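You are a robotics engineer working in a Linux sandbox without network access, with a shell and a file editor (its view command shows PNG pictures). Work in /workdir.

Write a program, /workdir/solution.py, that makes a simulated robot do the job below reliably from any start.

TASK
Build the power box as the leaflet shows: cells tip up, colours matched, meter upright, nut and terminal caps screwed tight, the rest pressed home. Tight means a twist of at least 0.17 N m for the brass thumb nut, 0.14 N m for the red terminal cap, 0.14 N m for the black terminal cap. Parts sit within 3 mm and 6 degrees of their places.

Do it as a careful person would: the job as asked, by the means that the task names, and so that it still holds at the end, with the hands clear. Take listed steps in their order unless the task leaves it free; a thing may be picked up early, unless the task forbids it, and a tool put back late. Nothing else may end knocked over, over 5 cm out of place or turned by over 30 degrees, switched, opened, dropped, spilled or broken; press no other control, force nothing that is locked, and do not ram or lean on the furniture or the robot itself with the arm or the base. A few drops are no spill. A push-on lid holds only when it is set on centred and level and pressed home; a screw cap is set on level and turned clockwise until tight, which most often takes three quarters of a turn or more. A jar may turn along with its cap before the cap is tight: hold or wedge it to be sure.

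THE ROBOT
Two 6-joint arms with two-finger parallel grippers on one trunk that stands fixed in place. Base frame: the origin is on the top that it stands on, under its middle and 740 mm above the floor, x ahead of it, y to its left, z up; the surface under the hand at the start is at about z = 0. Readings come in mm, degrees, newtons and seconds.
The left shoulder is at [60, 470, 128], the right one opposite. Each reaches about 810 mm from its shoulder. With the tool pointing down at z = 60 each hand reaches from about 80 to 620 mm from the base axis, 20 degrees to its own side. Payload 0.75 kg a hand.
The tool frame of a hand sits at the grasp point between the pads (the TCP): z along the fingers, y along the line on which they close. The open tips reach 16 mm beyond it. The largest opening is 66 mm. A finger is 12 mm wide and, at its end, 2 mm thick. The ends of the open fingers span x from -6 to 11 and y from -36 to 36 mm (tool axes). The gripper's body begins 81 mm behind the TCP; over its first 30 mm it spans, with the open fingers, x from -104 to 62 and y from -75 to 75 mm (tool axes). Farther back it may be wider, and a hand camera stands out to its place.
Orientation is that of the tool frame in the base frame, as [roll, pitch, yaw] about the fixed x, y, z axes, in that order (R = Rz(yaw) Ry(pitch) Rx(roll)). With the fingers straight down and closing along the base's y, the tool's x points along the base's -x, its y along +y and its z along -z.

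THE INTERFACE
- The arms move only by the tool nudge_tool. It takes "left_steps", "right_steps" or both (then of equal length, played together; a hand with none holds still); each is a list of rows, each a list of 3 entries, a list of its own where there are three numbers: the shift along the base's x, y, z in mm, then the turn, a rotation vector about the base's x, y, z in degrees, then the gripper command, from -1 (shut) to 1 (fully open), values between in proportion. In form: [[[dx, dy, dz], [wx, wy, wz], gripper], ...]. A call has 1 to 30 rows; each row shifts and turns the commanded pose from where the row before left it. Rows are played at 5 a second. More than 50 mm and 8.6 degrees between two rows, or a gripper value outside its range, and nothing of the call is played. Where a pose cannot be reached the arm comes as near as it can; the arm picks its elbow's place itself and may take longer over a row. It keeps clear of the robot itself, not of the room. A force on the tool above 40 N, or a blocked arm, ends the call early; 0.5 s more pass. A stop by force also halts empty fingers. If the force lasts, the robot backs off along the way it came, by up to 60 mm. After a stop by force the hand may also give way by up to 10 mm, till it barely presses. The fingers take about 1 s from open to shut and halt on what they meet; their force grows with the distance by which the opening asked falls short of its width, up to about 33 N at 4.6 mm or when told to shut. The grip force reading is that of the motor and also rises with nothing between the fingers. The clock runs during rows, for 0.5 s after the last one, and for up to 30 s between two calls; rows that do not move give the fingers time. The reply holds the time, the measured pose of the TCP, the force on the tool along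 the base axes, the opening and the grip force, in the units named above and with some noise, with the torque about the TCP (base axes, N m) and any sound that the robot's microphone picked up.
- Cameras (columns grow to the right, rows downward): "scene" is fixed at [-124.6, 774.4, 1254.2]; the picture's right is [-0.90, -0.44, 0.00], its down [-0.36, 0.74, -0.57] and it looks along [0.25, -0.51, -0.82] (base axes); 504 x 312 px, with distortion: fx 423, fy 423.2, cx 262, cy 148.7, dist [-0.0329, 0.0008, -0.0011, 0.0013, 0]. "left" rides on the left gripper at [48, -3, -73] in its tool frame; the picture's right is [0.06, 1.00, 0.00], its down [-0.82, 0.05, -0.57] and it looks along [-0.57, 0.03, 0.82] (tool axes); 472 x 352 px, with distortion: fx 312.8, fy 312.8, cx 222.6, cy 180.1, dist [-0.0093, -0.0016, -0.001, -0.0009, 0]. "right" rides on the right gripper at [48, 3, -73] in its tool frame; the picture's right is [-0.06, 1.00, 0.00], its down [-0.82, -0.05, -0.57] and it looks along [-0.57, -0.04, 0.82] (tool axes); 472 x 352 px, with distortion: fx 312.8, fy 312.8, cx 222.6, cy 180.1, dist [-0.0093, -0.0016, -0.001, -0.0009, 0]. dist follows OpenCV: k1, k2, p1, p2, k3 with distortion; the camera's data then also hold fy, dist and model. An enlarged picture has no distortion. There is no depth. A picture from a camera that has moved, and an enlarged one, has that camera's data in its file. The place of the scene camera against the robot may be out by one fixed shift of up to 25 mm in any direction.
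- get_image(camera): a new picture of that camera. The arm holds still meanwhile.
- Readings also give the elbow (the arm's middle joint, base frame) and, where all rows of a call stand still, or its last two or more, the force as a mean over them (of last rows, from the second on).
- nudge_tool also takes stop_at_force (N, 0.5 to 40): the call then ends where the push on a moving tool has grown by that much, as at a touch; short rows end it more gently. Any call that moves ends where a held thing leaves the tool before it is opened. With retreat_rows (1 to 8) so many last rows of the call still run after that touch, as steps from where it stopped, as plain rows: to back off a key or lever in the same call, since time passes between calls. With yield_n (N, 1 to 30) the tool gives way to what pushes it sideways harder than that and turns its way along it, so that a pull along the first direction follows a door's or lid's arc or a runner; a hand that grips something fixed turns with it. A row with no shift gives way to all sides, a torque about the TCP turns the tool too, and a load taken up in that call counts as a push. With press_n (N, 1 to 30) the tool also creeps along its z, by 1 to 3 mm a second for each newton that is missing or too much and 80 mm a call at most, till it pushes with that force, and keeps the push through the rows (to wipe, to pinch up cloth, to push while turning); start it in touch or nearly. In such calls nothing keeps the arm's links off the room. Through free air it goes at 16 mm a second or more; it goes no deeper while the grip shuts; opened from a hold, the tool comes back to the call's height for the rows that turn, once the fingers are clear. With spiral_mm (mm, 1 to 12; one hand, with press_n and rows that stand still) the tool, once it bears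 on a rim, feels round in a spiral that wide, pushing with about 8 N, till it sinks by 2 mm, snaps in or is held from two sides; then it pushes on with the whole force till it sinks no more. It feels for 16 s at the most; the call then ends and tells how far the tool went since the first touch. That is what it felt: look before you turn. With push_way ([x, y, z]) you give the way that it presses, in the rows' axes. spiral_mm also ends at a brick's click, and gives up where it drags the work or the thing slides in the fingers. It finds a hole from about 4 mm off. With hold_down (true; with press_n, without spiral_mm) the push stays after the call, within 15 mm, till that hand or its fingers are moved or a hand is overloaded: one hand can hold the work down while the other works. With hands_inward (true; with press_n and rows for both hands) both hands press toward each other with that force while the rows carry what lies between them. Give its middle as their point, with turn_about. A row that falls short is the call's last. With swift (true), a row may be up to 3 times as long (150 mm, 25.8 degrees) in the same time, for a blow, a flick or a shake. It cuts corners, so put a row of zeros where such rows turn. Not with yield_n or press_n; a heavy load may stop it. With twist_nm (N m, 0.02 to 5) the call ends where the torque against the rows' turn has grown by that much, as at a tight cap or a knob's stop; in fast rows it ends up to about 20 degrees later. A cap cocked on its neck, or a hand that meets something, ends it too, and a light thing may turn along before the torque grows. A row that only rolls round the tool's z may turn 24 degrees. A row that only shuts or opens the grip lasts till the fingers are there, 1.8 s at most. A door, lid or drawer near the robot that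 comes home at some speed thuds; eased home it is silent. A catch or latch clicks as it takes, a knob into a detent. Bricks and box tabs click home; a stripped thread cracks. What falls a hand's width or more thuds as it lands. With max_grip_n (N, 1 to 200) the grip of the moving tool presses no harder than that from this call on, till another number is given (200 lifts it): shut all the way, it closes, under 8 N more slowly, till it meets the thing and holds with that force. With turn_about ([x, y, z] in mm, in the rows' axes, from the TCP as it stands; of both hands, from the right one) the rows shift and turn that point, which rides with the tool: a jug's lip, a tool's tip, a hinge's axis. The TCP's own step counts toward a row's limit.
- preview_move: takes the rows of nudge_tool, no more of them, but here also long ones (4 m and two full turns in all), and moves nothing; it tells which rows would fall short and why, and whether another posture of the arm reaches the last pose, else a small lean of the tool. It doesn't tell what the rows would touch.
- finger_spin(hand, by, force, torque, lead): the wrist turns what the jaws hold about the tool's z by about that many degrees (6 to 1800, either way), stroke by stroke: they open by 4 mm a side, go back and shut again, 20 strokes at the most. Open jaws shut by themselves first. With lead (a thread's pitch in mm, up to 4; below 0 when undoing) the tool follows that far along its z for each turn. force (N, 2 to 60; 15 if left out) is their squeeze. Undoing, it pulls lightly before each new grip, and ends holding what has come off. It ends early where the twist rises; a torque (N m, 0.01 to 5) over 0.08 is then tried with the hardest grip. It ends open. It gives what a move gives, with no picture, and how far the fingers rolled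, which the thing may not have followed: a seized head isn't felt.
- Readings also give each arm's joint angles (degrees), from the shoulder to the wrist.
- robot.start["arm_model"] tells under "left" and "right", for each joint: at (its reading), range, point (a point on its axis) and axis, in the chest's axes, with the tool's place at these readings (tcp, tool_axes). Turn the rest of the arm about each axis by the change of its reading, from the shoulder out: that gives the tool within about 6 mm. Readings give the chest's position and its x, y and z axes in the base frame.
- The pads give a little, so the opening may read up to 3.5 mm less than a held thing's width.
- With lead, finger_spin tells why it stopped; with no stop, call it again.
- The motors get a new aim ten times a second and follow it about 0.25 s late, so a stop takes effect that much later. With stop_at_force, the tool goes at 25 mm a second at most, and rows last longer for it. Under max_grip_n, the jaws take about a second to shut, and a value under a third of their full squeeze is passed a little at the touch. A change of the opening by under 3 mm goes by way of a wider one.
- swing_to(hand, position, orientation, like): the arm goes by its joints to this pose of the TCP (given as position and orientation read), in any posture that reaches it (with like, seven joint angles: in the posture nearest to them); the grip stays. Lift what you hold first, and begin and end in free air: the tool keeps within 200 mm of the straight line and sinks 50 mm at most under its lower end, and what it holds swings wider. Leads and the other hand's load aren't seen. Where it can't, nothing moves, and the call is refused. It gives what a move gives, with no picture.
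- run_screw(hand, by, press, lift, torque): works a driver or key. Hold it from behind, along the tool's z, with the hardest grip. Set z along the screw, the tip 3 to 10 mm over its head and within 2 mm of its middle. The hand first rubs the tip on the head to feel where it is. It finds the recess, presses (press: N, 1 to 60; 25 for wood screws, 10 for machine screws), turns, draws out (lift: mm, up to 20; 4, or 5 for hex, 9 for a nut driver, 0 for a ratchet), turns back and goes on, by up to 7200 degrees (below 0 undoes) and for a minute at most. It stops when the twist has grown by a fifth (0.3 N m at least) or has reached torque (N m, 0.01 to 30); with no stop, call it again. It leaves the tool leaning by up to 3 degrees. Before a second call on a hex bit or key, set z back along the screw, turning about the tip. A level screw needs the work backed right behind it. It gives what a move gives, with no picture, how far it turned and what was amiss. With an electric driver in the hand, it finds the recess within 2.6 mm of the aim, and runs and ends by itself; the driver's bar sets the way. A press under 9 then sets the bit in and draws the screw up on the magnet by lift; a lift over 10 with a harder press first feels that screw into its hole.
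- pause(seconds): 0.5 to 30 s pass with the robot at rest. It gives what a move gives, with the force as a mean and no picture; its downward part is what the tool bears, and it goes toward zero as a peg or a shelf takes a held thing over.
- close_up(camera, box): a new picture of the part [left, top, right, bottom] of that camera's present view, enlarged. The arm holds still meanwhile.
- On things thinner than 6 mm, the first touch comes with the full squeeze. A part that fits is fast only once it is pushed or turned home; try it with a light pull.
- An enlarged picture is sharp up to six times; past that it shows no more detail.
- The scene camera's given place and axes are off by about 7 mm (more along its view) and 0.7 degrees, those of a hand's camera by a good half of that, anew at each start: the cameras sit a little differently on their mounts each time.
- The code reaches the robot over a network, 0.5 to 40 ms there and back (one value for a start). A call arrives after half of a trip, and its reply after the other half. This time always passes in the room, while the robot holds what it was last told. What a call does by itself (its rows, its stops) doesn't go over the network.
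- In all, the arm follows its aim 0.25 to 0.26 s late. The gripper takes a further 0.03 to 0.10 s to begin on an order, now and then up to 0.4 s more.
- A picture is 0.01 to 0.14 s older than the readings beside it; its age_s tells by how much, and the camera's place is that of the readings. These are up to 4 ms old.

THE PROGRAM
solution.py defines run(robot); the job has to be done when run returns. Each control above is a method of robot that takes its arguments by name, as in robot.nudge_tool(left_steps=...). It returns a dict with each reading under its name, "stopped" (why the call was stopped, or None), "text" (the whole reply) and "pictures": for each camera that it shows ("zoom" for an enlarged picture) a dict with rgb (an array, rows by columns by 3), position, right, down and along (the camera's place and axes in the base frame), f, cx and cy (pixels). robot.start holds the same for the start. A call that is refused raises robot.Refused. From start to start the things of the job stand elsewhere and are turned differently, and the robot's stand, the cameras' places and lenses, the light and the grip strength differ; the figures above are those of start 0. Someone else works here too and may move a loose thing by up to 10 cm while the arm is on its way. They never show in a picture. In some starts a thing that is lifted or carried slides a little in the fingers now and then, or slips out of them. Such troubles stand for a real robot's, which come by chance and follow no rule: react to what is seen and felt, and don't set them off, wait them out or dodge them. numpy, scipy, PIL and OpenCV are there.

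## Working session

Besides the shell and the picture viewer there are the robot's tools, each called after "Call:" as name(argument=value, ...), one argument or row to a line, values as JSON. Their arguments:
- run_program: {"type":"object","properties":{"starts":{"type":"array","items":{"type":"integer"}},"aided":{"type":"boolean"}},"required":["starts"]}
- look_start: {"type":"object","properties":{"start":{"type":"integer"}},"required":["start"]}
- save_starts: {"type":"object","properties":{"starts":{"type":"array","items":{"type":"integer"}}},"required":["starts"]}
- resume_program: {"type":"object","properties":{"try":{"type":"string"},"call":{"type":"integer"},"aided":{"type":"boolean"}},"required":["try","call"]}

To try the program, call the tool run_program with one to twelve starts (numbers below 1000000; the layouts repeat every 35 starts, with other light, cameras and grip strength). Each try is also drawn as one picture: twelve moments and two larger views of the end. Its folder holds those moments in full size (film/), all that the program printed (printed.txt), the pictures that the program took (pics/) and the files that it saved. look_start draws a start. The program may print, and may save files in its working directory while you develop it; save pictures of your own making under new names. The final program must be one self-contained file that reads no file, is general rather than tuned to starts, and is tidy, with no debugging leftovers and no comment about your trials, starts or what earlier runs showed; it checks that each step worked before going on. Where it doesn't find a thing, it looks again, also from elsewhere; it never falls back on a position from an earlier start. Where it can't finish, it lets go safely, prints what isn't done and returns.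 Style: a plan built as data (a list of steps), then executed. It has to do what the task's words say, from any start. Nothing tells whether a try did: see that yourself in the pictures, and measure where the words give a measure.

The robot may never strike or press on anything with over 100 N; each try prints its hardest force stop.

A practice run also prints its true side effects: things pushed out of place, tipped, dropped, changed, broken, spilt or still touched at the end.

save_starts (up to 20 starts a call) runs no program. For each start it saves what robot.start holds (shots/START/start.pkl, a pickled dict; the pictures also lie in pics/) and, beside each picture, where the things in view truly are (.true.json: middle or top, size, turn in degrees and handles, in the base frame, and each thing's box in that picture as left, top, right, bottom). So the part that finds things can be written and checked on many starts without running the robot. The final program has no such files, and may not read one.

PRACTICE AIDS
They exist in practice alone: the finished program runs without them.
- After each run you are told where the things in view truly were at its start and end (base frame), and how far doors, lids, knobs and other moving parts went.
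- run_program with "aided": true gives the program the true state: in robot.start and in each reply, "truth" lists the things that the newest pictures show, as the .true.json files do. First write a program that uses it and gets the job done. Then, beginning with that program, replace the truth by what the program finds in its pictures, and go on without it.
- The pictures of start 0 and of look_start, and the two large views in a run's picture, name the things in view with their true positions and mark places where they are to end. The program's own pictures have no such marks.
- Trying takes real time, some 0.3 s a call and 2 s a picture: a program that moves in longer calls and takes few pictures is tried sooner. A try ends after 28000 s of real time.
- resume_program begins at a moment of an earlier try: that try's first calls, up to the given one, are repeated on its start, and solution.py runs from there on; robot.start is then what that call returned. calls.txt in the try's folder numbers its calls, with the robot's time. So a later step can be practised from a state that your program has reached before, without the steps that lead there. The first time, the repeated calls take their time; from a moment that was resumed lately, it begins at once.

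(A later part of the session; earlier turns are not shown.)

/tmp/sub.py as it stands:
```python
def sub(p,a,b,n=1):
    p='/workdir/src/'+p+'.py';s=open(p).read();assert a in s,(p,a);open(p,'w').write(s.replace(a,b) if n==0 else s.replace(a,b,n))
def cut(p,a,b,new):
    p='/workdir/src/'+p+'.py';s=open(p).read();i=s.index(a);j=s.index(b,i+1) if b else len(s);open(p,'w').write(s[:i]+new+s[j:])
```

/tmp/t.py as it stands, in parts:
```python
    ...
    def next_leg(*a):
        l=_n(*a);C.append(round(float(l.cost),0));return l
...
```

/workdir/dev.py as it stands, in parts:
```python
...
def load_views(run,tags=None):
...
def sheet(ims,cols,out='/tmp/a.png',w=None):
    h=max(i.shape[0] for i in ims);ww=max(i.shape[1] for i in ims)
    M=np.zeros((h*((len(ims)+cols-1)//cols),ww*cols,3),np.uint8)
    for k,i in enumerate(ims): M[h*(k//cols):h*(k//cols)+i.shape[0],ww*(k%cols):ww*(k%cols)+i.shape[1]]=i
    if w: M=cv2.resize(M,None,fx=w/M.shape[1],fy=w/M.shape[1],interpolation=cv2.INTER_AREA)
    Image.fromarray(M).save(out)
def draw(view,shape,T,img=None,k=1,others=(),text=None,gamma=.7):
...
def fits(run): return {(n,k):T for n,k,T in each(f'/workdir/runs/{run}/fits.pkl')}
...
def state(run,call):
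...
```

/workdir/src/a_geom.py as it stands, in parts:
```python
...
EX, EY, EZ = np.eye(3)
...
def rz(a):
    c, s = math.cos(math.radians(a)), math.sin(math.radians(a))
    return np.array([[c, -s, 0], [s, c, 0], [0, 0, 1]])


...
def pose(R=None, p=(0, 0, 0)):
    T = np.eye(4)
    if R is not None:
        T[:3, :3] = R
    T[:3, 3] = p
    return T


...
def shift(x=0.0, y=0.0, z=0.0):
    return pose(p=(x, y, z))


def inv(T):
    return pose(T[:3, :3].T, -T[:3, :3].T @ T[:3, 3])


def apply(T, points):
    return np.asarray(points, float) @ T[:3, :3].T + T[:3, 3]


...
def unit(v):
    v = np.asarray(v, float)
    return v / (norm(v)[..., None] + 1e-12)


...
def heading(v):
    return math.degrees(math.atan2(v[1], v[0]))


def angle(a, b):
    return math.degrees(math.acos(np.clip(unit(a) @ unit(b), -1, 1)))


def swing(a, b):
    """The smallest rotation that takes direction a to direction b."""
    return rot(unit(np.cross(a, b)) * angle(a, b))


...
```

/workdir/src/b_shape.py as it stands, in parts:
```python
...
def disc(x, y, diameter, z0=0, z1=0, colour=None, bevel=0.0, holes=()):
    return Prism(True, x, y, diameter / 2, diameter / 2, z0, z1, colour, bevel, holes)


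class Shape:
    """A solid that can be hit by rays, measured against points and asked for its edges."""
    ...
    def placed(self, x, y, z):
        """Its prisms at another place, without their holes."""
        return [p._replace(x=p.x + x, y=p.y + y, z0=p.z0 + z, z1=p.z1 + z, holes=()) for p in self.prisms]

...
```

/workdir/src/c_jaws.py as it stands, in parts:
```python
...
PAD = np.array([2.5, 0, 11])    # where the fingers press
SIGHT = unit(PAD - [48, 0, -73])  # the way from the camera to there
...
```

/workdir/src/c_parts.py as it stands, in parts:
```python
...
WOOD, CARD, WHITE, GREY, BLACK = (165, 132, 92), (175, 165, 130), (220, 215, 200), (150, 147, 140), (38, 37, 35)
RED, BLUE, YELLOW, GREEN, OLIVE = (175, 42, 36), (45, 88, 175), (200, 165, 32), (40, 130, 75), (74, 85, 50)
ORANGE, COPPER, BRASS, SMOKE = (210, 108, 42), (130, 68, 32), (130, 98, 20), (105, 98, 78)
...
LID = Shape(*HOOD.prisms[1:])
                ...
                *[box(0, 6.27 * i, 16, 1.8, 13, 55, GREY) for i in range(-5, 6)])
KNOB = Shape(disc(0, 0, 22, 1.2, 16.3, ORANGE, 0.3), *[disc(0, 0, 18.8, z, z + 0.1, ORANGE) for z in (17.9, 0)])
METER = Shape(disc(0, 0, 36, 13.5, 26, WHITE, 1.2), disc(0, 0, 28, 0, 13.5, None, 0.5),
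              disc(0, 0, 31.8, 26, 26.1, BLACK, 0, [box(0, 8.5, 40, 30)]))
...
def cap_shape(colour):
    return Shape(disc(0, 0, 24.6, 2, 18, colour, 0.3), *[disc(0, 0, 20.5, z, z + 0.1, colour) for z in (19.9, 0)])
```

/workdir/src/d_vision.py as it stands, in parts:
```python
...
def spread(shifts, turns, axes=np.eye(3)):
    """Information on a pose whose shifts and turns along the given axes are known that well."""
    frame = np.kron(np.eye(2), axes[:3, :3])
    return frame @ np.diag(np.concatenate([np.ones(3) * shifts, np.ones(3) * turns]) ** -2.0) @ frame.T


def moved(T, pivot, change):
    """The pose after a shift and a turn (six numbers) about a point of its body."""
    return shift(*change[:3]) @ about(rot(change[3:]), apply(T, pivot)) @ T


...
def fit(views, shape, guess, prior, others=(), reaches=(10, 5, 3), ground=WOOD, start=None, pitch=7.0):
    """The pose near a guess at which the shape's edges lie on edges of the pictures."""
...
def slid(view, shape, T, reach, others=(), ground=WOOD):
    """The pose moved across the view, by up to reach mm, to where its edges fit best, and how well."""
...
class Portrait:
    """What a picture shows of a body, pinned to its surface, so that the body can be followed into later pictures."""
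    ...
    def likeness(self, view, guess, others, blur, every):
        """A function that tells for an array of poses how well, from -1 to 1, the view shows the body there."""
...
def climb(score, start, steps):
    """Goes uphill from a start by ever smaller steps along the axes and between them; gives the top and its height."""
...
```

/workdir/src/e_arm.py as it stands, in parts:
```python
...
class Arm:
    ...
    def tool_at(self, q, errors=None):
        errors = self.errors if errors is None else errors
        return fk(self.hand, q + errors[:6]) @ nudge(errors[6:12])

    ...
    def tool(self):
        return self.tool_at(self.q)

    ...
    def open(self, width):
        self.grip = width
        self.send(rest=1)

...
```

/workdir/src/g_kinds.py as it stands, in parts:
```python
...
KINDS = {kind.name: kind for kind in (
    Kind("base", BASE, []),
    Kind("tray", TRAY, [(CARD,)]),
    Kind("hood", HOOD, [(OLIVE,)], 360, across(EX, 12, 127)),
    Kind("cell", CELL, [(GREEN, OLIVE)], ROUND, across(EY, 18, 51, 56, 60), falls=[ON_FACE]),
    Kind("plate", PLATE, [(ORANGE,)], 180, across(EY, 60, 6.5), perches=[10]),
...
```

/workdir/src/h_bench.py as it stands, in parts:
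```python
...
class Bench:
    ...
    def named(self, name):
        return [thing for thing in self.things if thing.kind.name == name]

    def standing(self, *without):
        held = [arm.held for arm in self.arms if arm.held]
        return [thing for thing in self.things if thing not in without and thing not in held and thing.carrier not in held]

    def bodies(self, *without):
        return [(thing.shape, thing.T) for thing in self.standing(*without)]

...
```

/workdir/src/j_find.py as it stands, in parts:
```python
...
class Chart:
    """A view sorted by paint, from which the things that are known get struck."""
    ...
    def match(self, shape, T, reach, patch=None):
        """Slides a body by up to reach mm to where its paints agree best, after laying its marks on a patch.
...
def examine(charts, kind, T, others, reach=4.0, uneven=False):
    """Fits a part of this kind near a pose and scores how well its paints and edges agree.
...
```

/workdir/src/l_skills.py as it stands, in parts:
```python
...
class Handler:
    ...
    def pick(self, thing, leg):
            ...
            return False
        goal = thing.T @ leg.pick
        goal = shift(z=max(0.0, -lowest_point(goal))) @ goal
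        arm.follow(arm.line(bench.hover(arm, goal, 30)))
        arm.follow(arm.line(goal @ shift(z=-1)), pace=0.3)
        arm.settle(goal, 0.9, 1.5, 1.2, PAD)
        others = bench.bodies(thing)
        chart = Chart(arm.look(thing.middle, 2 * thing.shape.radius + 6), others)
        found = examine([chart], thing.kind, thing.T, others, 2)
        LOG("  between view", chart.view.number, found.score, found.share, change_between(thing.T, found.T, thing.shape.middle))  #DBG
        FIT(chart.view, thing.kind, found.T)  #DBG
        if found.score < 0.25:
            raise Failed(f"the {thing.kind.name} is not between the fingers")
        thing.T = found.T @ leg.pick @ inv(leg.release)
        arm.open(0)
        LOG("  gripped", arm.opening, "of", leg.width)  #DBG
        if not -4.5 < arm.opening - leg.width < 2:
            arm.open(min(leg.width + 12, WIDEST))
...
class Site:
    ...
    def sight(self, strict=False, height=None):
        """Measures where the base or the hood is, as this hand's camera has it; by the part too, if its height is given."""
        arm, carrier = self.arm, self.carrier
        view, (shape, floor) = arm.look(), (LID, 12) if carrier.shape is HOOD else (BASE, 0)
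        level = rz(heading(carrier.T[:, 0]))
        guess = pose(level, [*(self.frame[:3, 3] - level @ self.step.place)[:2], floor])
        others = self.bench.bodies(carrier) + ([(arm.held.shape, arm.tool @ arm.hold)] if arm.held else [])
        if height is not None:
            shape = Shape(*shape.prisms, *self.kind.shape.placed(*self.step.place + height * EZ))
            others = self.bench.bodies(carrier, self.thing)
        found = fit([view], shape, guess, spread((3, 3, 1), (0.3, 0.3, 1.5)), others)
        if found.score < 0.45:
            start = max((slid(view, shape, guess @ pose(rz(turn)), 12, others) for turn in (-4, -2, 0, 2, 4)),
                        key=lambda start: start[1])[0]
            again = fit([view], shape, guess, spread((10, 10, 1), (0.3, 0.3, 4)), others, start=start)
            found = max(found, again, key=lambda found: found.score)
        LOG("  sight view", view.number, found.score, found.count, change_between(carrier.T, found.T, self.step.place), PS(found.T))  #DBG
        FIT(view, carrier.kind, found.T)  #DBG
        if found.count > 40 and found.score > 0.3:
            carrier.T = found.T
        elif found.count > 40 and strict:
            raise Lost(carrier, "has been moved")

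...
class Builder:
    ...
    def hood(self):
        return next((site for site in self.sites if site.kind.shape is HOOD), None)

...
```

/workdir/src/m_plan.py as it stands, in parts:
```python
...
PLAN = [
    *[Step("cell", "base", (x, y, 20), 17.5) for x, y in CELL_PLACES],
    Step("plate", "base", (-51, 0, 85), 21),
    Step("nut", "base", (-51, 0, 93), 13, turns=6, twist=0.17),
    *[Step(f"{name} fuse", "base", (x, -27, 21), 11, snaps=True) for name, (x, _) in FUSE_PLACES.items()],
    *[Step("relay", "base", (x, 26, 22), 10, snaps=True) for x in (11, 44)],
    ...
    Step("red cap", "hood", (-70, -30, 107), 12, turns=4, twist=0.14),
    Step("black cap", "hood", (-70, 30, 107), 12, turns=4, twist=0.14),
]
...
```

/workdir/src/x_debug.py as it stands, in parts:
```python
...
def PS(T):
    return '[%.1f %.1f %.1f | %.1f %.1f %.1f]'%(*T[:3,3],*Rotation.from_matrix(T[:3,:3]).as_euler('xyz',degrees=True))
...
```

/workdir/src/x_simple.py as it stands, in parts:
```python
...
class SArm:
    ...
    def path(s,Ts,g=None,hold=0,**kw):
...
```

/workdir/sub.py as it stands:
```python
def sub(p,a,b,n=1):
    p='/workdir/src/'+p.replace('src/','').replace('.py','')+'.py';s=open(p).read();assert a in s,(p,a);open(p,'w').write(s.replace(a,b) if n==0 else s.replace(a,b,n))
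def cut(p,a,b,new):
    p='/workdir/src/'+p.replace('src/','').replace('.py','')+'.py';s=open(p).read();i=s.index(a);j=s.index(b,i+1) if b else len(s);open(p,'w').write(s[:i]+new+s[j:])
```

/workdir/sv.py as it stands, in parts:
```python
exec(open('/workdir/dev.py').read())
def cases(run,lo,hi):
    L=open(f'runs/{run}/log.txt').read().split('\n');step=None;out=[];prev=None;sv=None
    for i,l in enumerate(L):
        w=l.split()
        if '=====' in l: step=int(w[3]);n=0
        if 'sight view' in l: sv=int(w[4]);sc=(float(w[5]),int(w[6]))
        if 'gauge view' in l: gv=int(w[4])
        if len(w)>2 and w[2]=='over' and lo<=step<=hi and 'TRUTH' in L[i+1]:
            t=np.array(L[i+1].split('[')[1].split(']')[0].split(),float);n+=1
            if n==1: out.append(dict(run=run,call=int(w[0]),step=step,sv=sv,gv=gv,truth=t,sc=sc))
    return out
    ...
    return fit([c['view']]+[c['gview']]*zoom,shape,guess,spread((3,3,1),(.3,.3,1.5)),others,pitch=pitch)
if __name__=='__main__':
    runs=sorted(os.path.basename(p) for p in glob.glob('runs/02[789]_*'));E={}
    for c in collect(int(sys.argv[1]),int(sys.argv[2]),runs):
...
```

View /tmp/a.png

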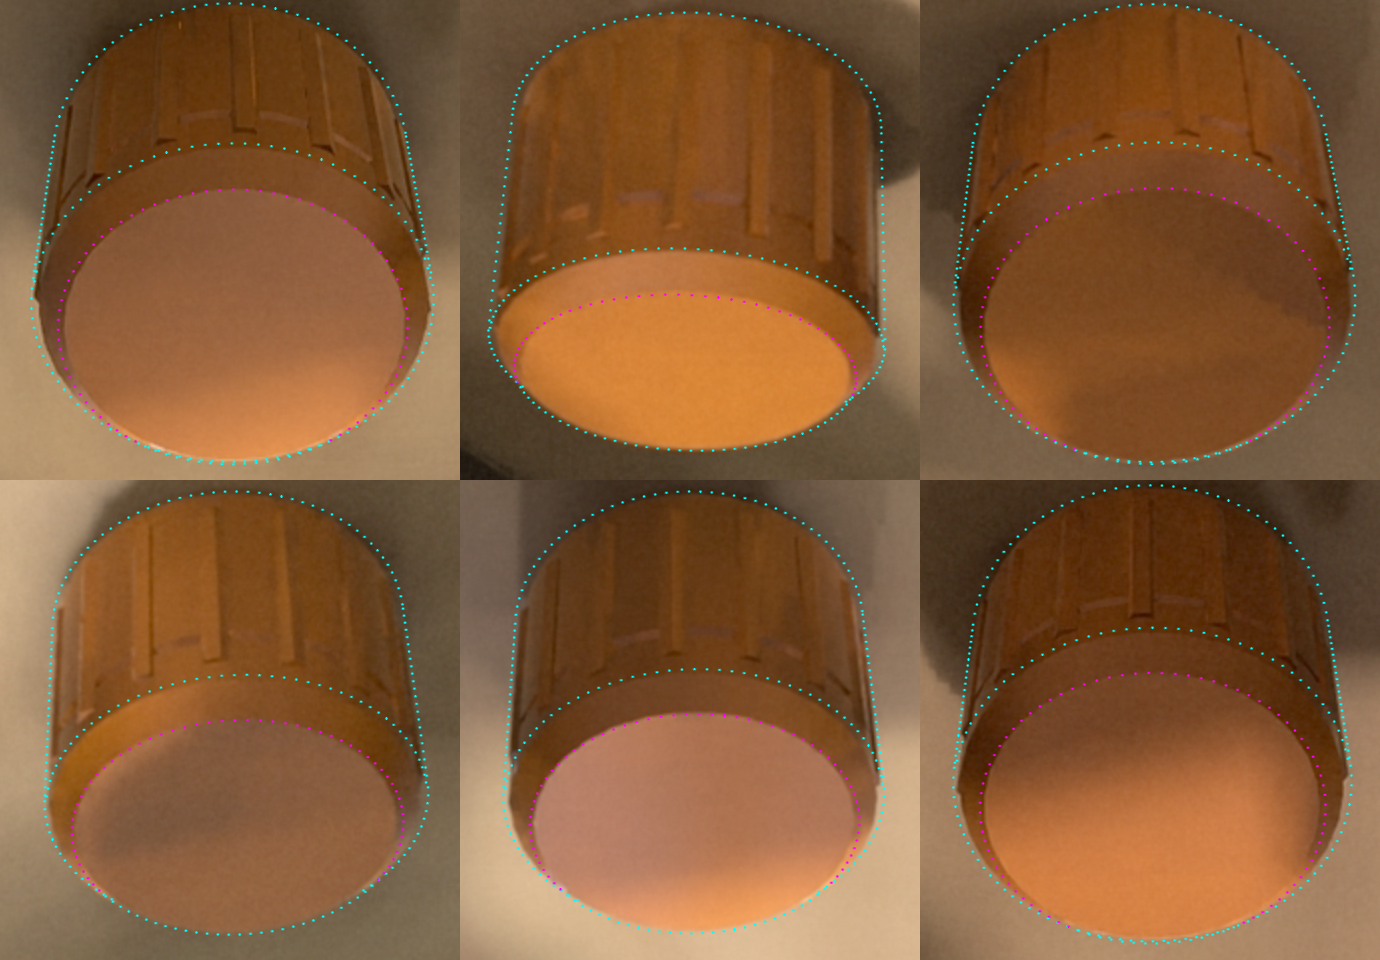

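```bash
cd /workdir && cat > km.py <<'EOF'
exec(open('/workdir/dev.py').read())
def data(name):
    out=[];st=[s for s in PLAN if s.part==name][-1]
    for d in sorted(glob.glob('runs/02[789]_*')):
        run=os.path.basename(d);n=None;e=None;part=None
        for l in open(d+'/log.txt'):
            w=l.split()
            if '=====' in l: part=' '.join(w[4:])
            if part!=name: continue
            if 'locate' in l: ln=int(w[w.index('view')+1])
            if 'between view' in l: n=int(w[4]);n0=ln
            if 'sight view' in l: s=int(w[4])
            if 'entered' in l: e=np.array(l.split('[')[1].split('|')[0].split(),float);s0=s;nn=(n0,n)
        if e is None: continue
        n0,n=nn;F=fits(run);v,v2=load_views(run,lambda d,k:k in(n,s0))
        if (n0,name) in F and F[n,name][2,2]>.9: out.append((v,F[n0,name],F[n,name],F[s0,st.onto][:3,:3]@e,v2.arm.tool_at(v2.q)[:3,:3],v.arm.tool_at(v.q)[:3,:3]))
    return out
def test(D,shape,label=None,zs=.7,reaches=(10,6,3)):
    r=[]
    for v,T0,T,e,R2,R1 in D:
        f=fit([v],shape,T0,spread((10,10,zs),(1,1,12)),reaches=reaches,start=slid(v,shape,T0,2)[0] if label else T,pitch=5)
        e=e+R2@R1.T@(f.T-T)[:3,3];ray=R2@SIGHT
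        r.append([*(rz(-heading(ray))@e),f.T[2,3],f.score,angle(f.T[:3,2],EZ)])
    r=np.array(r)
    if label: print(label,len(r),'mean',r.mean(0),'sd',r.std(0))
    return r.mean(0)
def model(colour,d,lo,hi,top,h,bot):
    return Shape(disc(0,0,d,lo,hi,colour,.3),disc(0,0,top,h-.1,h,colour),disc(0,0,bot,0,.1,colour))
if __name__=='__main__':
    for name,col,p in (('knob',ORANGE,[22,1.2,16.3,18.8,18,18.8]),('red cap',RED,[24.6,2,18,20.5,20,20.5]),('black cap',BLACK,[24.6,2,18,20.5,20,20.5])):
        if name not in sys.argv[1:]: continue
        D=data(name);p=np.array(p,float)
        for s in (1,1.015,1.03,1.045): test(D,model(col,*p*s),(name,s))
        for s in (1.02,1.035,1.05): test(D,model(col,*p*[s,1,1,1,1,1]),(name,'d',s))
        for s in (1.02,1.035,1.05): test(D,model(col,*p*[s,1,1,s,1,s]),(name,'all d',s))
EOF
./py km.py knob & ./py km.py "red cap" "black cap"; wait
```

```text
('knob', 1) 31 mean [-1.11  0.06  1.66  1.28  0.46  1.45] sd [1.52 0.32 0.93 1.15 0.16 0.95]
('knob', 1.015) 31 mean [-0.78  0.05  1.01  0.6   0.48  1.16] sd [1.05 0.33 0.96 0.98 0.12 0.73]
('knob', 1.03) 31 mean [-0.44  0.06  0.41  0.01  0.41  1.05] sd [1.3  0.34 1.16 0.74 0.14 0.61]
('knob', 1.045) 31 mean [-0.83  0.05  0.61  0.23  0.25  1.08] sd [1.85 0.43 1.52 0.9  0.16 0.94]
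('knob', 'd', 1.02) 31 mean [-0.89  0.07  1.44  1.04  0.43  0.96] sd [1.35 0.34 1.01 0.93 0.14 0.78]
('knob', 'd', 1.035) 31 mean [-0.94  0.07  1.29  0.91  0.33  0.93] sd [1.45 0.38 1.05 0.98 0.14 0.68]
('knob', 'd', 1.05) 31 mean [-0.93  0.07  1.22  0.84  0.2   1.02] sd [1.47 0.43 1.18 0.91 0.11 0.75]
('knob', 'all d', 1.02) 31 mean [-0.69  0.06  1.19  0.77  0.43  1.21] sd [1.14 0.36 1.   0.86 0.15 0.7 ]
('knob', 'all d', 1.035) 31 mean [-1.    0.08  1.16  0.8   0.33  1.1 ] sd [1.57 0.32 1.04 0.88 0.16 0.67]
('knob', 'all d', 1.05) 31 mean [-0.96  0.08  1.1   0.73  0.19  1.18] sd [1.53 0.43 1.15 0.84 0.13 0.82]
('red cap', 1) 30 mean [-1.21  0.11  5.28  0.89  0.57  0.87] sd [1.21 0.32 0.77 0.71 0.16 0.49]
('red cap', 1.015) 30 mean [-0.81  0.06  4.65  0.26  0.52  0.74] sd [0.76 0.34 0.94 0.97 0.2  0.46]
('red cap', 1.03) 30 mean [-0.45  0.06  4.08 -0.28  0.41  0.75] sd [0.65 0.36 1.27 1.13 0.23 0.49]
('red cap', 1.045) 30 mean [-0.21  0.    3.8  -0.56  0.31  0.88] sd [0.9  0.34 1.81 1.62 0.24 0.75]
('red cap', 'd', 1.02) 30 mean [-1.05  0.07  5.    0.61  0.5   0.95] sd [1.02 0.36 0.78 0.94 0.15 0.55]
('red cap', 'd', 1.035) 30 mean [-0.99  0.06  4.85  0.46  0.36  0.96] sd [1.05 0.36 0.86 0.85 0.16 0.51]
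('red cap', 'd', 1.05) 30 mean [-0.96  0.06  4.79  0.41  0.22  1.02] sd [1.08 0.35 0.95 0.96 0.13 0.76]
('red cap', 'all d', 1.02) 30 mean [-1.    0.08  4.94  0.55  0.56  0.88] sd [1.   0.33 0.81 0.88 0.16 0.41]
('red cap', 'all d', 1.035) 30 mean [-0.98  0.04  4.8   0.41  0.34  0.91] sd [1.22 0.34 0.9  0.94 0.2  0.5 ]
('red cap', 'all d', 1.05) 30 mean [-0.94  0.08  4.68  0.29  0.22  0.93] sd [1.26 0.36 1.06 1.01 0.19 0.63]
('black cap', 1) 30 mean [-0.72 -0.07  4.91  0.29  0.44  1.52] sd [1.22 0.41 1.12 0.74 0.14 1.21]
('black cap', 1.015) 30 mean [-0.67 -0.08  4.53 -0.1   0.43  1.36] sd [0.86 0.39 1.48 0.78 0.15 1.11]
('black cap', 1.03) 30 mean [-0.56 -0.08  4.15 -0.49  0.28  1.31] sd [1.05 0.46 1.54 0.98 0.14 1.03]
('black cap', 1.045) 30 mean [-0.64 -0.12  4.12 -0.5   0.2   1.58] sd [1.3  0.49 1.58 0.83 0.15 1.39]
('black cap', 'd', 1.02) 30 mean [-0.74 -0.09  4.73  0.1   0.38  1.49] sd [1.01 0.42 1.23 0.77 0.13 1.04]
('black cap', 'd', 1.035) 30 mean [-0.64 -0.12  4.53 -0.09  0.3   1.31] sd [0.95 0.44 1.46 0.83 0.11 0.88]
('black cap', 'd', 1.05) 30 mean [-0.64 -0.13  4.61 -0.02  0.2   1.59] sd [1.16 0.47 1.49 0.86 0.08 1.45]
('black cap', 'all d', 1.02) 30 mean [-0.68 -0.1   4.69  0.06  0.39  1.44] sd [1.04 0.38 1.25 0.77 0.15 1.09]
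('black cap', 'all d', 1.035) 30 mean [-0.68 -0.11  4.57 -0.06  0.29  1.34] sd [1.08 0.44 1.61 0.9  0.13 1.01]
('black cap', 'all d', 1.05) 30 mean [-0.67 -0.12  4.55 -0.08  0.16  1.55] sd [1.16 0.46 1.64 0.84 0.11 1.41]
```

```bash
cd /workdir && cat > /tmp/km2.py <<'EOF'
__name__='x';exec(open('/workdir/km.py').read())
sets={'knob':([('knob',ORANGE)],[22,1.2,16.3,18.8,18,18.8],1.02),'cap':([('red cap',RED),('black cap',BLACK)],[24.6,2,18,20.5,20,20.5],1.015)}[sys.argv[1]]
DD=[(data(n),c) for n,c in sets[0]];p=np.array(sets[1])*sets[2]
# true poses: slide along the ray till the along error vanishes
def truepose(v,T0,T,e,R2,R1):
    ray=R2@SIGHT;h=rz(-heading(ray));a=(h@e)[0];r=(h@ray);z=e[2]-(-.2 if sys.argv[1]=='knob' else 4.0)
    t=-(a*r[0]+z*r[2]*.5)/(r[0]**2+.5*r[2]**2)
    return shift(*(R1@SIGHT*t))@T
def score(p):
    s=[]
    for D,c in DD:
        sh=model(c,*p)
        for d in D:
            T=truepose(*d);ax=swing(EZ,d[5]@SIGHT);T=pose(rz(heading(T[:,0])),T[:3,3])
            s.append(fit([d[0]],sh,T,spread((2,2,.15),.2,ax),reaches=(8,4,3),pitch=8).score)
    return np.mean(s)
best=score(p)
for step in (.4,.4,.2,.2,.1):
    for i in range(6):
        for sg in (1,-1):
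            q=p.copy();q[i]+=sg*step;s=score(q)
            if s>best: p,best=q,s;break
    print(p,best,flush=True)
for D,c in DD:
    for zs in (.7,.4,1.5): test(D,model(c,*p),('final',zs),zs)
EOF
time (./py /tmp/km2.py knob > /tmp/o1 & ./py /tmp/km2.py cap; wait; cat /tmp/o1)
```

```text
[24.97  1.63 18.27 20.81 20.3  20.81] 0.5099503972192312
[24.97  1.63 18.27 20.81 20.3  20.81] 0.5099503972192312
[24.97  1.83 18.27 20.81 20.3  20.81] 0.5105555769248783
[24.97  1.83 18.27 20.81 20.3  20.81] 0.5105555769248783
[24.87  1.73 18.27 20.81 20.3  20.81] 0.5144761955819505
('final', 0.7) 30 mean [-0.6   0.07  4.48  0.11  0.59  0.72] sd [0.69 0.31 1.04 1.   0.17 0.46]
('final', 0.4) 30 mean [-0.67  0.06  4.54  0.16  0.53  0.66] sd [0.71 0.3  1.02 0.9  0.17 0.55]
('final', 1.5) 30 mean [-0.57  0.07  4.44  0.06  0.61  0.75] sd [0.69 0.31 1.06 1.13 0.13 0.49]
('final', 0.7) 30 mean [-0.44 -0.05  4.35 -0.28  0.44  1.31] sd [0.71 0.4  1.46 0.77 0.13 1.09]
('final', 0.4) 30 mean [-0.47 -0.04  4.41 -0.22  0.42  1.34] sd [0.92 0.4  1.25 0.65 0.14 1.13]
('final', 1.5) 30 mean [-0.43 -0.05  4.33 -0.3   0.46  1.34] sd [0.72 0.4  1.5  0.84 0.14 1.18]
[22.44  0.82 16.63 19.18 18.36 19.18] 0.507365966550893
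[22.44  0.82 16.63 19.18 18.36 19.18] 0.507365966550893
[22.44  0.82 16.63 18.98 18.36 19.18] 0.5075294982010506
[22.24  0.82 16.83 18.98 18.36 19.18] 0.5149876846929923
[22.24  0.82 16.73 18.98 18.36 19.18] 0.5169422615660534
('final', 0.7) 31 mean [-0.2   0.06  0.56  0.12  0.51  0.73] sd [0.6  0.3  0.92 0.94 0.12 0.68]
('final', 0.4) 31 mean [-0.65  0.07  0.96  0.56  0.49  0.74] sd [1.33 0.33 1.1  0.55 0.13 0.73]
('final', 1.5) 31 mean [-0.13  0.06  0.5   0.05  0.52  0.79] sd [0.56 0.3  1.02 1.21 0.12 0.77]
real	0m33.119s
user	0m48.712s
sys	0m0.811s
```

```bash
cd /workdir && cat > /tmp/s1.py <<'EOF'
exec(open('/workdir/sub.py').read())
sub('c_parts','KNOB = Shape(disc(0, 0, 22, 1.2, 16.3, ORANGE, 0.3), *[disc(0, 0, 18.8, z, z + 0.1, ORANGE) for z in (17.9, 0)])','KNOB = Shape(disc(0, 0, 22.25, 0.8, 16.75, ORANGE, 0.3), *[disc(0, 0, 19, z, z + 0.1, ORANGE) for z in (18.25, 0)])')
sub('c_parts','Shape(disc(0, 0, 24.6, 2, 18, colour, 0.3), *[disc(0, 0, 20.5, z, z + 0.1, colour) for z in (19.9, 0)])','Shape(disc(0, 0, 24.9, 1.7, 18.3, colour, 0.3), *[disc(0, 0, 20.8, z, z + 0.1, colour) for z in (20.2, 0)])')
EOF
cat sub.py; ./py /tmp/s1.py; cat > /tmp/km3.py <<'EOF'
__name__='x';exec(open('/workdir/km.py').read())
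for name in ['cell','nut','red fuse','relay','charger','plate','knob','outlet','meter','red cap','black cap']:
    D=data(name)
    if not D: continue
    r=np.array([rz(-heading(R2@SIGHT))@e for v,T0,T,e,R2,R1 in D]);print(name,len(D),r.mean(0),r.std(0))
    if name in('nut','cell'):
        for s in (1,1.01,1.02):
            test(D,Shape(*[p._replace(a=p.a*s,b=p.b*s,z0=p.z0*s if name=='nut' else p.z0,z1=p.z1*s if name=='nut' else p.z1) for p in KINDS[name].shape.prisms]),s)
    if name in('knob','red cap'): test(D,KINDS[name].shape,'new')
EOF
./py /tmp/km3.py; Q=1 W=170 X='travel|sink|sight' ./rng 029_109 396 600 | cut -c1-150 | head -36
```

```text
def sub(p,a,b,n=1):
    p='/workdir/src/'+p.replace('src/','').replace('.py','')+'.py';s=open(p).read();assert a in s,(p,a);open(p,'w').write(s.replace(a,b) if n==0 else s.replace(a,b,n))
def cut(p,a,b,new):
    p='/workdir/src/'+p.replace('src/','').replace('.py','')+'.py';s=open(p).read();i=s.index(a);j=s.index(b,i+1) if b else len(s);open(p,'w').write(s[:i]+new+s[j:])
cell 25 [1.4  0.28 1.06] [2.08 0.78 0.89]
1 25 mean [1.17 0.36 1.08 2.94 0.47 1.32] sd [2.04 0.66 0.92 2.58 0.1  0.72]
1.01 25 mean [1.28 0.37 0.88 2.74 0.51 1.29] sd [2.04 0.7  0.9  2.6  0.13 0.75]
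1.02 25 mean [1.31 0.37 0.78 2.65 0.51 1.27] sd [2.01 0.73 0.95 2.7  0.13 0.8 ]
nut 36 [ 0.13 -0.01  5.82] [0.98 0.29 0.84]
1 36 mean [ 0.14 -0.01  5.84  0.32  0.48  1.36] sd [0.97 0.28 0.76 1.31 0.1  0.52]
1.01 36 mean [ 0.6  -0.02  5.23 -0.28  0.52  1.36] sd [0.91 0.29 0.91 1.37 0.05 0.41]
1.02 36 mean [ 1.02 -0.04  4.66 -0.84  0.5   1.38] sd [0.9  0.3  0.99 1.45 0.07 0.55]
red fuse 34 [ 0.05 -0.21 -0.52] [0.71 0.67 1.01]
relay 33 [ 0.51  0.03 -0.36] [0.42 0.19 0.51]
charger 2 [ 1.64 -0.29 -1.06] [1.14 0.3  1.66]
plate 36 [-0.19 -0.07  0.19] [0.45 0.57 0.51]
knob 31 [-1.18  0.06  1.71] [1.49 0.31 0.95]
new 31 mean [-0.31  0.07  0.63  0.21  0.5   0.74] sd [1.12 0.32 1.04 0.71 0.13 0.74]
outlet 31 [ 0.14  0.02 -0.11] [0.46 0.37 0.57]
meter 31 [ 0.46 -0.31 -0.29] [1.15 0.48 1.02]
red cap 30 [-1.19  0.13  5.25] [1.2  0.3  0.77]
new 30 mean [-0.51  0.06  4.39  0.02  0.55  0.68] sd [0.62 0.31 1.07 1.01 0.18 0.44]
black cap 30 [-0.73 -0.07  4.92] [1.23 0.4  1.13]
396 INSPECT cell view 216 0.44 126 [0.3 -0.3 1.9 | 0.2 0.2 -0.1]
396 TRUTH cell [-0.48 -0.56 0. ] yaw -139.0 tilt 0 [20.0, 85.0] carrier [343.0, -24.0, 53.0] -89.0
396 ===== 6 plate
396 route plate 48 [('right', '[263.7 -229.6 29.8 | 180.0 17.9 -99.3]', '[342.1 27.5 105.4 | 180.0 18.0 -88.9]')]
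398 locate plate view 217 0.74 0.91 known 0.62 best plate 0.8 [-0.28 -0.04 0.74 0.22 0.06 0.12] [263.7 -227.7 9.9 | 0.1 -0.1 80.8]
401 between view 218 0.68 1.0 [ 0.11 -0.08 0.19 -0.05 -0. -0.08]
402 gripped 59.4 of 60
405 gauge view 220 0.68 [ 0.17 0. 0.17 -0.12 0.17 0. ]
408 gauge view 221 0.73 [ 0.08 -0.04 0.12 -0.06 0.17 -0. ]
412 over [0.4 0.1 28.0 | 0.1 0.0 0.6] [0. 0.] 18.0
412 TRUTH plate [ 1.03 1.87 27.95] yaw -89.0 tilt 0 [113.0, 122.0] carrier [343.0, -24.0, 53.0] -89.0
416 SUNK plate 0 0.09 [-1.2 1.0 20.9 | -0.2 -0.2 0.2]
418 gauge view 223 0.75 [-0. -0. 0.13 0. 0. 0. ]
421 over [0.4 0.2 29.4 | -0.1 -0.2 -0.0] [0. 0.] 18.0
421 TRUTH plate [ 2.02 1.86 29.95] yaw -89.0 tilt 0 [114.0, 123.0] carrier [343.0, -24.0, 53.0] -89.0
425 SUNK plate 1 0.2 [-1.2 1.9 20.8 | -0.2 -0.1 -0.6]
428 gauge view 225 0.77 [ 0. 0.08 0.12 0.12 0. -0. ]
432 over [-0.1 0.3 28.3 | -0.4 -0.1 -0.1] [0. 0.] 18.0
432 TRUTH plate [ 1.03 1.87 27.95] yaw -89.0 tilt 0 [113.0, 122.0] carrier [343.0, -24.0, 53.0] -89.0
434 SUNK plate 2 0.23 [-0.6 0.7 20.8 | -0.7 -0.7 -0.3]
436 gauge view 227 0.77 [ 0. -0.08 0.13 -0.06 0.17 0.13]
443 over [0.2 0.1 28.2 | -0.3 -0.3 0.2] [ 0.5 -0.25] 18.0
443 TRUTH plate [ 1.03 1.87 27.95] yaw -89.0 tilt 0 [113.0, 122.0] carrier [343.0, -24.0, 53.0] -89.0
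447 SUNK plate 3 0.13 [-1.4 1.5 20.9 | -0.6 -0.8 0.1]
449 gauge view 229 0.75 [-0. 0.04 0.12 0.12 0. -0.12]
451 over [0.2 -0.6 26.2 | -0.7 -0.7 0.3] [ 0.5 -0.25] 18.0
451 TRUTH plate [ 1.03 1.87 25.95] yaw -89.0 tilt 1 [110.0, 120.0] carrier [343.0, -24.0, 53.0] -89.0
453 SUNK plate 4 0.14 [-0.5 -0.3 20.9 | -0.9 -1.0 0.3]
455 gauge view 231 0.76 [-0. -0.04 0.12 0.12 -0. 0.13]
464 over [0.7 1.0 29.3 | -0.1 -0.6 0.2] [0.75 0. ] 18.0
464 TRUTH plate [ 2.04 2.85 29.95] yaw -89.0 tilt 1 [114.0, 123.0] carrier [343.0, -24.0, 53.0] -89.0
468 SUNK plate 5 0.28 [-1.2 3.3 20.7 | -0.1 -0.9 0.1]
470 gauge view 233 0.73 [-0. 0.04 0.17 0.12 -0. 0. ]
479 over [0.3 0.2 33.0 | -0.6 -0.8 0.1] [0.75 0. ] 18.0
479 TRUTH plate [ 1.03 1.87 32.95] yaw -89.0 tilt 1 [117.0, 127.0] carrier [343.0, -24.0, 53.0] -89.0
483 SUNK plate 6 0.36 [-2.9 2.4 20.6 | -0.9 -1.0 -0.4]
```

```bash
cd /workdir && cat > /tmp/km4.py <<'EOF'
__name__='x';exec(open('/workdir/km.py').read())
for name in sys.argv[1:]:
    D=data(name);shape=KINDS[name].shape;R=[]
    for v,T0,T,e,R2,R1 in D:
        ray=unit(apply(T0,shape.middle)-v.camera[:3,3]);row=[]
        f0=fit([v],shape,T0,spread((10,10,.7),(1,1,12)),reaches=(10,6,3),start=slid(v,shape,T0,2)[0],pitch=5)
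        alts=[fit([v],shape,T0,spread((10,10,.7),(1,1,12)),reaches=(10,6,3),start=slid(v,shape,shift(*ray*k)@T0,2)[0],pitch=5) for k in (-2.5,2.5)]
        alts2=[fit([v],shape,shift(*ray*k)@f0.T,spread((10,10,.7),(1,1,12)),reaches=(10,6,3),start=slid(v,shape,shift(*ray*k)@f0.T,2)[0],pitch=5) for k in (-2,2)]
        alts3=[fit([v],shape,shift(*ray*k)@T0,spread((10,10,.7),(1,1,12)),reaches=(10,6,3),start=slid(v,shape,shift(*ray*k)@T0,2)[0],pitch=5) for k in (-2,2)]
        for f in (f0,*[max([f0]+a,key=lambda f:f.score) for a in (alts,alts2,alts3)]):
            row.append([*(rz(-heading(R2@SIGHT))@(e+R2@R1.T@(f.T-T)[:3,3])),f.score])
        R.append(row)
    R=np.array(R);print(name,'along mean',R[...,0].mean(0),'sd',R[...,0].std(0),'max',np.abs(R[...,0]).max(0),'zsd',R[...,2].std(0),R[...,3].mean(0))
EOF
./py /tmp/km4.py knob "red cap" "black cap" nut > /tmp/o1 & ./py /tmp/km4.py "red fuse" relay outlet; wait; cat /tmp/o1
```

```text
red fuse along mean [0.1  0.09 0.09 0.07] sd [0.67 0.69 0.65 0.78] max [2.1  2.06 2.1  2.57] zsd [1.01 1.01 1.1  1.  ] [0.59 0.59 0.6  0.6 ]
relay along mean [0.52 0.51 0.5  0.51] sd [0.43 0.43 0.41 0.43] max [1.21 1.21 1.2  1.23] zsd [0.51 0.51 0.53 0.5 ] [0.57 0.57 0.57 0.57]
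outlet along mean [0.14 0.14 0.13 0.14] sd [0.46 0.46 0.47 0.47] max [1.96 1.96 2.   2.  ] zsd [0.57 0.57 0.57 0.57] [0.74 0.74 0.74 0.74]
knob along mean [-0.31 -0.09 -0.   -0.08] sd [1.12 0.7  0.68 0.55] max [5.49 2.03 2.13 1.81] zsd [1.04 0.96 0.77 0.64] [0.5  0.54 0.55 0.54]
red cap along mean [-0.51 -0.49 -0.42 -0.4 ] sd [0.62 0.64 0.7  0.7 ] max [1.51 1.5  1.71 1.77] zsd [1.07 1.09 0.82 0.81] [0.55 0.62 0.62 0.63]
black cap along mean [-0.45 -0.42 -0.35 -0.4 ] sd [0.72 0.73 0.67 0.71] max [2.18 2.18 1.6  1.79] zsd [1.5  1.52 1.38 1.39] [0.44 0.47 0.47 0.47]
nut along mean [ 0.14  0.07 -0.07  0.08] sd [0.97 0.93 0.94 0.89] max [2.04 2.04 2.34 2.37] zsd [0.76 0.82 0.9  0.9 ] [0.48 0.52 0.52 0.53]
```

```bash
cd /workdir && cat > /tmp/g.py <<'EOF'
exec(open('/workdir/dev.py').read())
run='029_start138';F=fits(run);V={v.number:v for v in load_views(run,lambda d,n:305<=n<=331)}
P=[Portrait(V[n],METER,F[n,'meter'],[]) for n in (306,312)]
v=V[314];tool=v.arm.tool_at(v.q);hold=inv(V[312].arm.tool_at(V[312].q))@F[312,'meter'];guess=tool@hold;grip=tool@pose(swing(EZ,SIGHT),PAD)
def poses(changes):
    T = np.tile(np.eye(4), (len(changes), 1, 1))
    T[:, :3, :3], T[:, :3, 3] = Rotation.from_rotvec(changes[:, 3:], degrees=True).as_matrix(), changes[:, :3]
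    return grip @ T @ inv(grip) @ guess
usual=np.array([2, 1, 1, 1.5, 4, 3])
def judge(blur, every):
    scores = [p.likeness(v, guess, [], blur, every) for p in P]
    def merit(changes):
        sizes = (changes / usual) ** 2
        return (np.mean([score(poses(changes)) for score in scores], 0)- 0.025 * np.log1p(sizes).sum(1) - 0.002 * sizes[:, 1::2].sum(1))
    return merit
coarse,fine=judge(.5,3),judge(.25,2)
for a in range(-44,9,4):
    g=np.array(list(itertools.product(range(-9, 10), [0], (-4, 0, 4), [0], [a], [0])), float);c=coarse(g)
    s,l=climb(fine,g[c.argmax()],usual/3);s2,l2=climb(fine,g[c.argmax()],usual/3*[1,1,1,1,0,1]);print(a,g[c.argmax()],c.max().round(2),s,l.round(2),s2,l2.round(2))
print(PAD,apply(hold,METER.middle),apply(hold,26*EZ))
EOF
./py /tmp/g.py; grep -h INSPECT runs/02[789]_*/log.txt | grep -v "cell\|plate" | cut -c13-100
```

```text
-44 [  1.   0.  -4.   0. -44.   0.] 0.36 [ 1.5   0.12 -0.08  0.   -9.83 -4.5 ] 0.56 [  0.92   0.08  -3.75  -0.06 -44.    -3.5 ] 0.33
-40 [  1.   0.   0.   0. -40.   0.] 0.39 [ 1.5   0.12 -0.08  0.   -9.83 -4.5 ] 0.56 [  1.     0.12  -2.75  -0.06 -40.    -4.25] 0.38
-36 [  1.   0.   0.   0. -36.   0.] 0.44 [ 1.5   0.12 -0.08  0.   -9.83 -4.5 ] 0.56 [  1.17   0.12  -1.25   0.   -36.    -4.62] 0.44
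-32 [  1.   0.   0.   0. -32.   0.] 0.47 [ 1.5   0.12 -0.08  0.   -9.83 -4.5 ] 0.56 [  1.33   0.12  -0.58  -0.12 -32.    -4.25] 0.48
-28 [  1.   0.   0.   0. -28.   0.] 0.51 [ 1.5   0.12 -0.08  0.   -9.83 -4.5 ] 0.56 [  1.33   0.12  -0.42  -0.06 -28.    -4.38] 0.51
-24 [  1.   0.   0.   0. -24.   0.] 0.53 [ 1.5   0.12 -0.08  0.   -9.83 -4.5 ] 0.56 [  1.42   0.17  -0.21  -0.06 -24.    -4.5 ] 0.53
-20 [  1.   0.   0.   0. -20.   0.] 0.56 [ 1.5   0.12 -0.08  0.   -9.83 -4.5 ] 0.56 [  1.42   0.17  -0.17   0.   -20.    -4.62] 0.54
-16 [  1.   0.   0.   0. -16.   0.] 0.58 [ 1.5   0.12 -0.08  0.   -9.83 -4.5 ] 0.56 [  1.58   0.17  -0.04  -0.06 -16.    -4.38] 0.55
-12 [  1.   0.   0.   0. -12.   0.] 0.61 [ 1.5   0.12 -0.08  0.   -9.83 -4.5 ] 0.56 [  1.5    0.12  -0.04   0.   -12.    -4.5 ] 0.56
-8 [ 1.  0.  0.  0. -8.  0.] 0.63 [ 1.5   0.12 -0.08  0.   -9.83 -4.5 ] 0.56 [ 1.5   0.12  0.    0.   -8.   -4.38] 0.56
-4 [ 1.  0.  0.  0. -4.  0.] 0.64 [ 1.5   0.12 -0.08  0.   -9.83 -4.5 ] 0.56 [ 1.25  0.08 -0.08  0.   -4.   -3.12] 0.55
0 [1. 0. 0. 0. 0. 0.] 0.63 [ 0.58 -0.04 -0.38 -0.06 -2.33 -0.5 ] 0.54 [ 0.33  0.04 -0.42 -0.06  0.   -0.25] 0.54
4 [1. 0. 0. 0. 4. 0.] 0.59 [ 0.58 -0.04 -0.38 -0.06 -2.33 -0.5 ] 0.54 [ 2.    0.12  0.08  0.    4.   -3.12] 0.5
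8 [1. 0. 0. 0. 8. 0.] 0.54 [ 1.5   0.12 -0.08  0.   -9.83 -4.5 ] 0.56 [ 2.08  0.08 -0.04  0.    8.   -2.12] 0.46
[ 2.5  0.  11. ] [ 0.48  0.07 21.7 ] [2.29 0.04 8.87]
  INSPECT black cap view 383 0.42 127 [-0.6 0.2 4.3 | 2.5 3.3 0.4]
  INSPECT charger view 267 0.39 200 [-0.9 1.2 4.5 | 2.6 1.9 0.3]
  INSPECT charger view 269 0.66 113 [-0.4 2.0 6.4 | 3.5 0.9 -0.3]
  INSPECT meter view 382 0.71 169 [0.4 -1.6 2.2 | -2.8 -0.1 -0.2]
  INSPECT meter view 384 0.7 168 [0.3 -0.8 0.7 | -2.7 -0.3 -0.0]
  INSPECT charger view 257 0.54 203 [-0.4 1.7 1.8 | 4.1 1.2 0.5]
  INSPECT charger view 259 0.73 139 [-1.0 -0.5 1.5 | -0.9 2.6 -0.3]
  INSPECT charger view 291 0.52 205 [0.1 1.5 2.0 | 3.5 0.1 -0.7]
  INSPECT charger view 293 0.55 493 [-2.1 1.0 1.5 | 2.1 5.4 -0.7]
  INSPECT meter view 326 0.3 141 [1.2 -0.6 3.4 | -5.3 -8.8 2.7]
  INSPECT meter view 328 0.2 60 [0.6 0.1 -0.6 | -1.5 3.2 166.9]
```

```bash
cd /workdir && sed -n 150,200p src/j_find.py; cat > /tmp/s1.py <<'EOF'
exec(open('/workdir/sub.py').read())
sub('l_skills','''        found = examine([chart], thing.kind, thing.T, others, 2)
''','''        found = max((examine([chart], thing.kind, shift(*arm.tool[:3, :3] @ SIGHT * farther) @ thing.T, others, 2)
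                     for farther in (0, -2, 2)), key=lambda match: match.score)
''')
cut('l_skills','''        others = self.bench.bodies(carrier) + ([(arm.held.shape''','''        found = fit([view], shape, guess, spread((3, 3, 1)''','''        marks = {thing: thing.own[:3, 3] for thing in self.bench.things if thing.carrier is carrier and shape is LID}
        if height is not None:
            marks[self.thing] = self.step.place + height * EZ
        elif self.thing:
            marks.pop(self.thing, None)
        if marks:
            shape = Shape(*shape.prisms, *[prism for thing, place in marks.items() for prism in thing.shape.placed(*place) if prism.round])
        others = self.bench.bodies(carrier, *marks) + ([(arm.held.shape, arm.tool @ arm.hold)] if arm.held else [])
''')
sub('l_skills','''        """Measures where the base or the hood is, as this hand's camera has it; by the part too, if its height is given."""''','''        """Measures where the base or the hood is, as this hand's camera has it. What is already on the hood helps,
        and so does the part itself if its height is given."""''')
sub('l_skills','''        marks = {thing: thing.own[:3, 3] for thing in self.bench.things if thing.carrier is carrier and shape is LID}
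        if height is not None:
            marks[self.thing] = self.step.place + height * EZ
        elif self.thing:
            marks.pop(self.thing, None)
''','''        marks = {thing: thing.own[:3, 3] for thing in self.bench.standing(self.thing) if thing.carrier is carrier and shape is LID}
        if height is not None:
            marks[self.thing] = self.step.place + height * EZ
''')
EOF
./py /tmp/s1.py; grep -n -A4 "def placed" src/b_shape.py; cat > /tmp/g2.py <<'EOF'
exec(open('/workdir/dev.py').read())
run='029_start138';F=fits(run);V=load_views(run,lambda d,n:329<=n<=331);B=state(run,800);hood=B.named('hood')[0];hood.T=F[327,'hood'];m=B.named('meter')[0];m.T=hood.T@shift(74,28,90)
others=B.bodies(m)
for view in V:
    found = fit([view], hood.shape, hood.T, spread(2, 0.5), B.bodies(hood), start=slid(view, hood.shape, hood.T, 6)[0]);view.camera = hood.T @ inv(found.T) @ view.camera
charts=[Chart(v,others) for v in V];R=[]
for tilt,az in [(0,0)]+[(35,a) for a in range(0,360,60)]:
    t=time.time();T=moved(m.T,METER.middle,np.array([0,0,8*(tilt>0),*rz(az)[:,0]*tilt]));f=examine(charts,m.kind,T,others);R.append(f);print(tilt,az,f.score.round(2),f.share,PS(f.T),angle(f.T[:3,2],EZ),time.time()-t)
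f=max(R,key=lambda f:f.score);sheet([draw(v,METER,f.T) for v in V],3);m.T=f.T
leg=next_leg(B,m,hood.T@shift(74,28,90));print(leg.cost,leg.last,leg.arm and (leg.arm.hand,PS(m.T@leg.pick)))
EOF
./py /tmp/g2.py
```

```text
        matches.append(Match(found.T, 0.4 * paints + 0.6 * edges - doubt - sunk / 60, share))
    return max(matches, key=lambda match: match.score)


def fine_print(rgb):
    """The small detail of a picture of a face, which outlasts shadows and glare."""
    tones = tone(cv2.GaussianBlur(rgb, (0, 0), 1.4))
    return np.clip((tones - cv2.GaussianBlur(tones, (0, 0), 4)) * np.float32([1, 2, 1]), -0.3, 0.3) * (norm(FACE) < 14.5)[..., None]


@functools.lru_cache
def dial_marks(kind):
    """The points of a dial's face, the turns that it may have, and its fine print after each."""
    face = np.dstack([FACE, np.full(FACE.shape[:2], kind.shape.high[2])]).reshape(-1, 3)
    marks = fine_print(kind.dial.colours[kind.dial.cast(1e4 * EZ, face - 1e4 * EZ)[1].reshape(FACE.shape[:2])])
    turns = [rz(turn - kind.period / 2) for turn in range(0, kind.period, 2)]
    return face, turns, np.array([sample(marks, 2 * (FACE[3:-3, 3:-3] @ R[:2, :2] - FACE[0, 0])) for R in turns])


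def dialled(view, kind, T):
    """The pose of a round part, turned till the marks on its face lie where the view shows them."""
    face, turns, marks = dial_marks(kind)
    pixels = view.project(apply(T, face))
    seen = fine_print(sample(view.smooth, pixels.reshape(FACE.shape))) * view.shows(pixels).reshape(*FACE.shape[:2], 1)
    windows = np.lib.stride_tricks.sliding_window_view(seen, marks.shape[1:]).reshape(-1, marks[0].size)
    return T @ pose(turns[(windows @ marks.reshape(len(marks), -1).T).max(0).argmax()])


def identify(bench, charts, kinds, patch, others):
    """The part and pose that best explain a patch of the first chart; None if there is none."""
    floors = bench.floors(charts[0].view, patch.pixel)
    options = sorted((guess for kind in kinds for guess in guesses(charts, kind, patch, [*kind.perches, *floors])),
                     key=lambda guess: -guess[0])
    things = []
    for score, doubt, kind, T in options[:min(6 * len(kinds), 11)]:
        if score > max(0.3, options[0][0] - 0.33):
            found = examine(charts, kind, T, others, uneven=bench.uneven(T[:3, 3]))
            things.append(Thing(kind, found.T, found.score * (0.45 + 0.55 * found.share) - doubt))
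    return max(things, key=lambda thing: thing.score, default=None)


def leads(chart, kinds):
    """The patches that lie on the table and could be parts of these kinds, each with the kinds that suit it."""
    found = []
    for colours in sorted({colours for kind in kinds for colours in kind.marks}, key=lambda colours: (BLACK in colours, -len(colours))):
        for patch in chart.patches(colours):
            place = chart.view.on_level(patch.pixel, 20)
            suited = [kind for kind in kinds if colours in kind.marks and 0.06 < patch.area / kind.shape.radius ** 2 < 3.5
                      and (patch.area > 6000 if kind.shape.radius > 100 else not patch.cut)]
            around = chart.at(square(patch.pixel, 6, (20 + patch.area ** 0.5) * chart.view.scale(place) / 6))
            foreign = np.sum(~GROUND[around] & (around != UNSEEN))
31:    def placed(self, x, y, z):
32-        """Its prisms at another place, without their holes."""
33-        return [p._replace(x=p.x + x, y=p.y + y, z0=p.z0 + z, z1=p.z1 + z, holes=()) for p in self.prisms]
34-
35-    def cast(self, eye, rays):Traceback (most recent call last):
  File "/tmp/g2.py", line 6, in <module>
    charts=[Chart(v,others) for v in V];R=[]
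            ~~~~~^^^^^^^^^^
  File "src/j_find.py", line 51, in __init__
    self.paints = np.where(view.hidden, UNSEEN, paint(view.smooth * view.arm.gains)).astype(np.uint8)
                                                                    ^^^^^^^^^^^^^^
AttributeError: 'Arm' object has no attribute 'gains'. Did you mean: 'gazes'?
```

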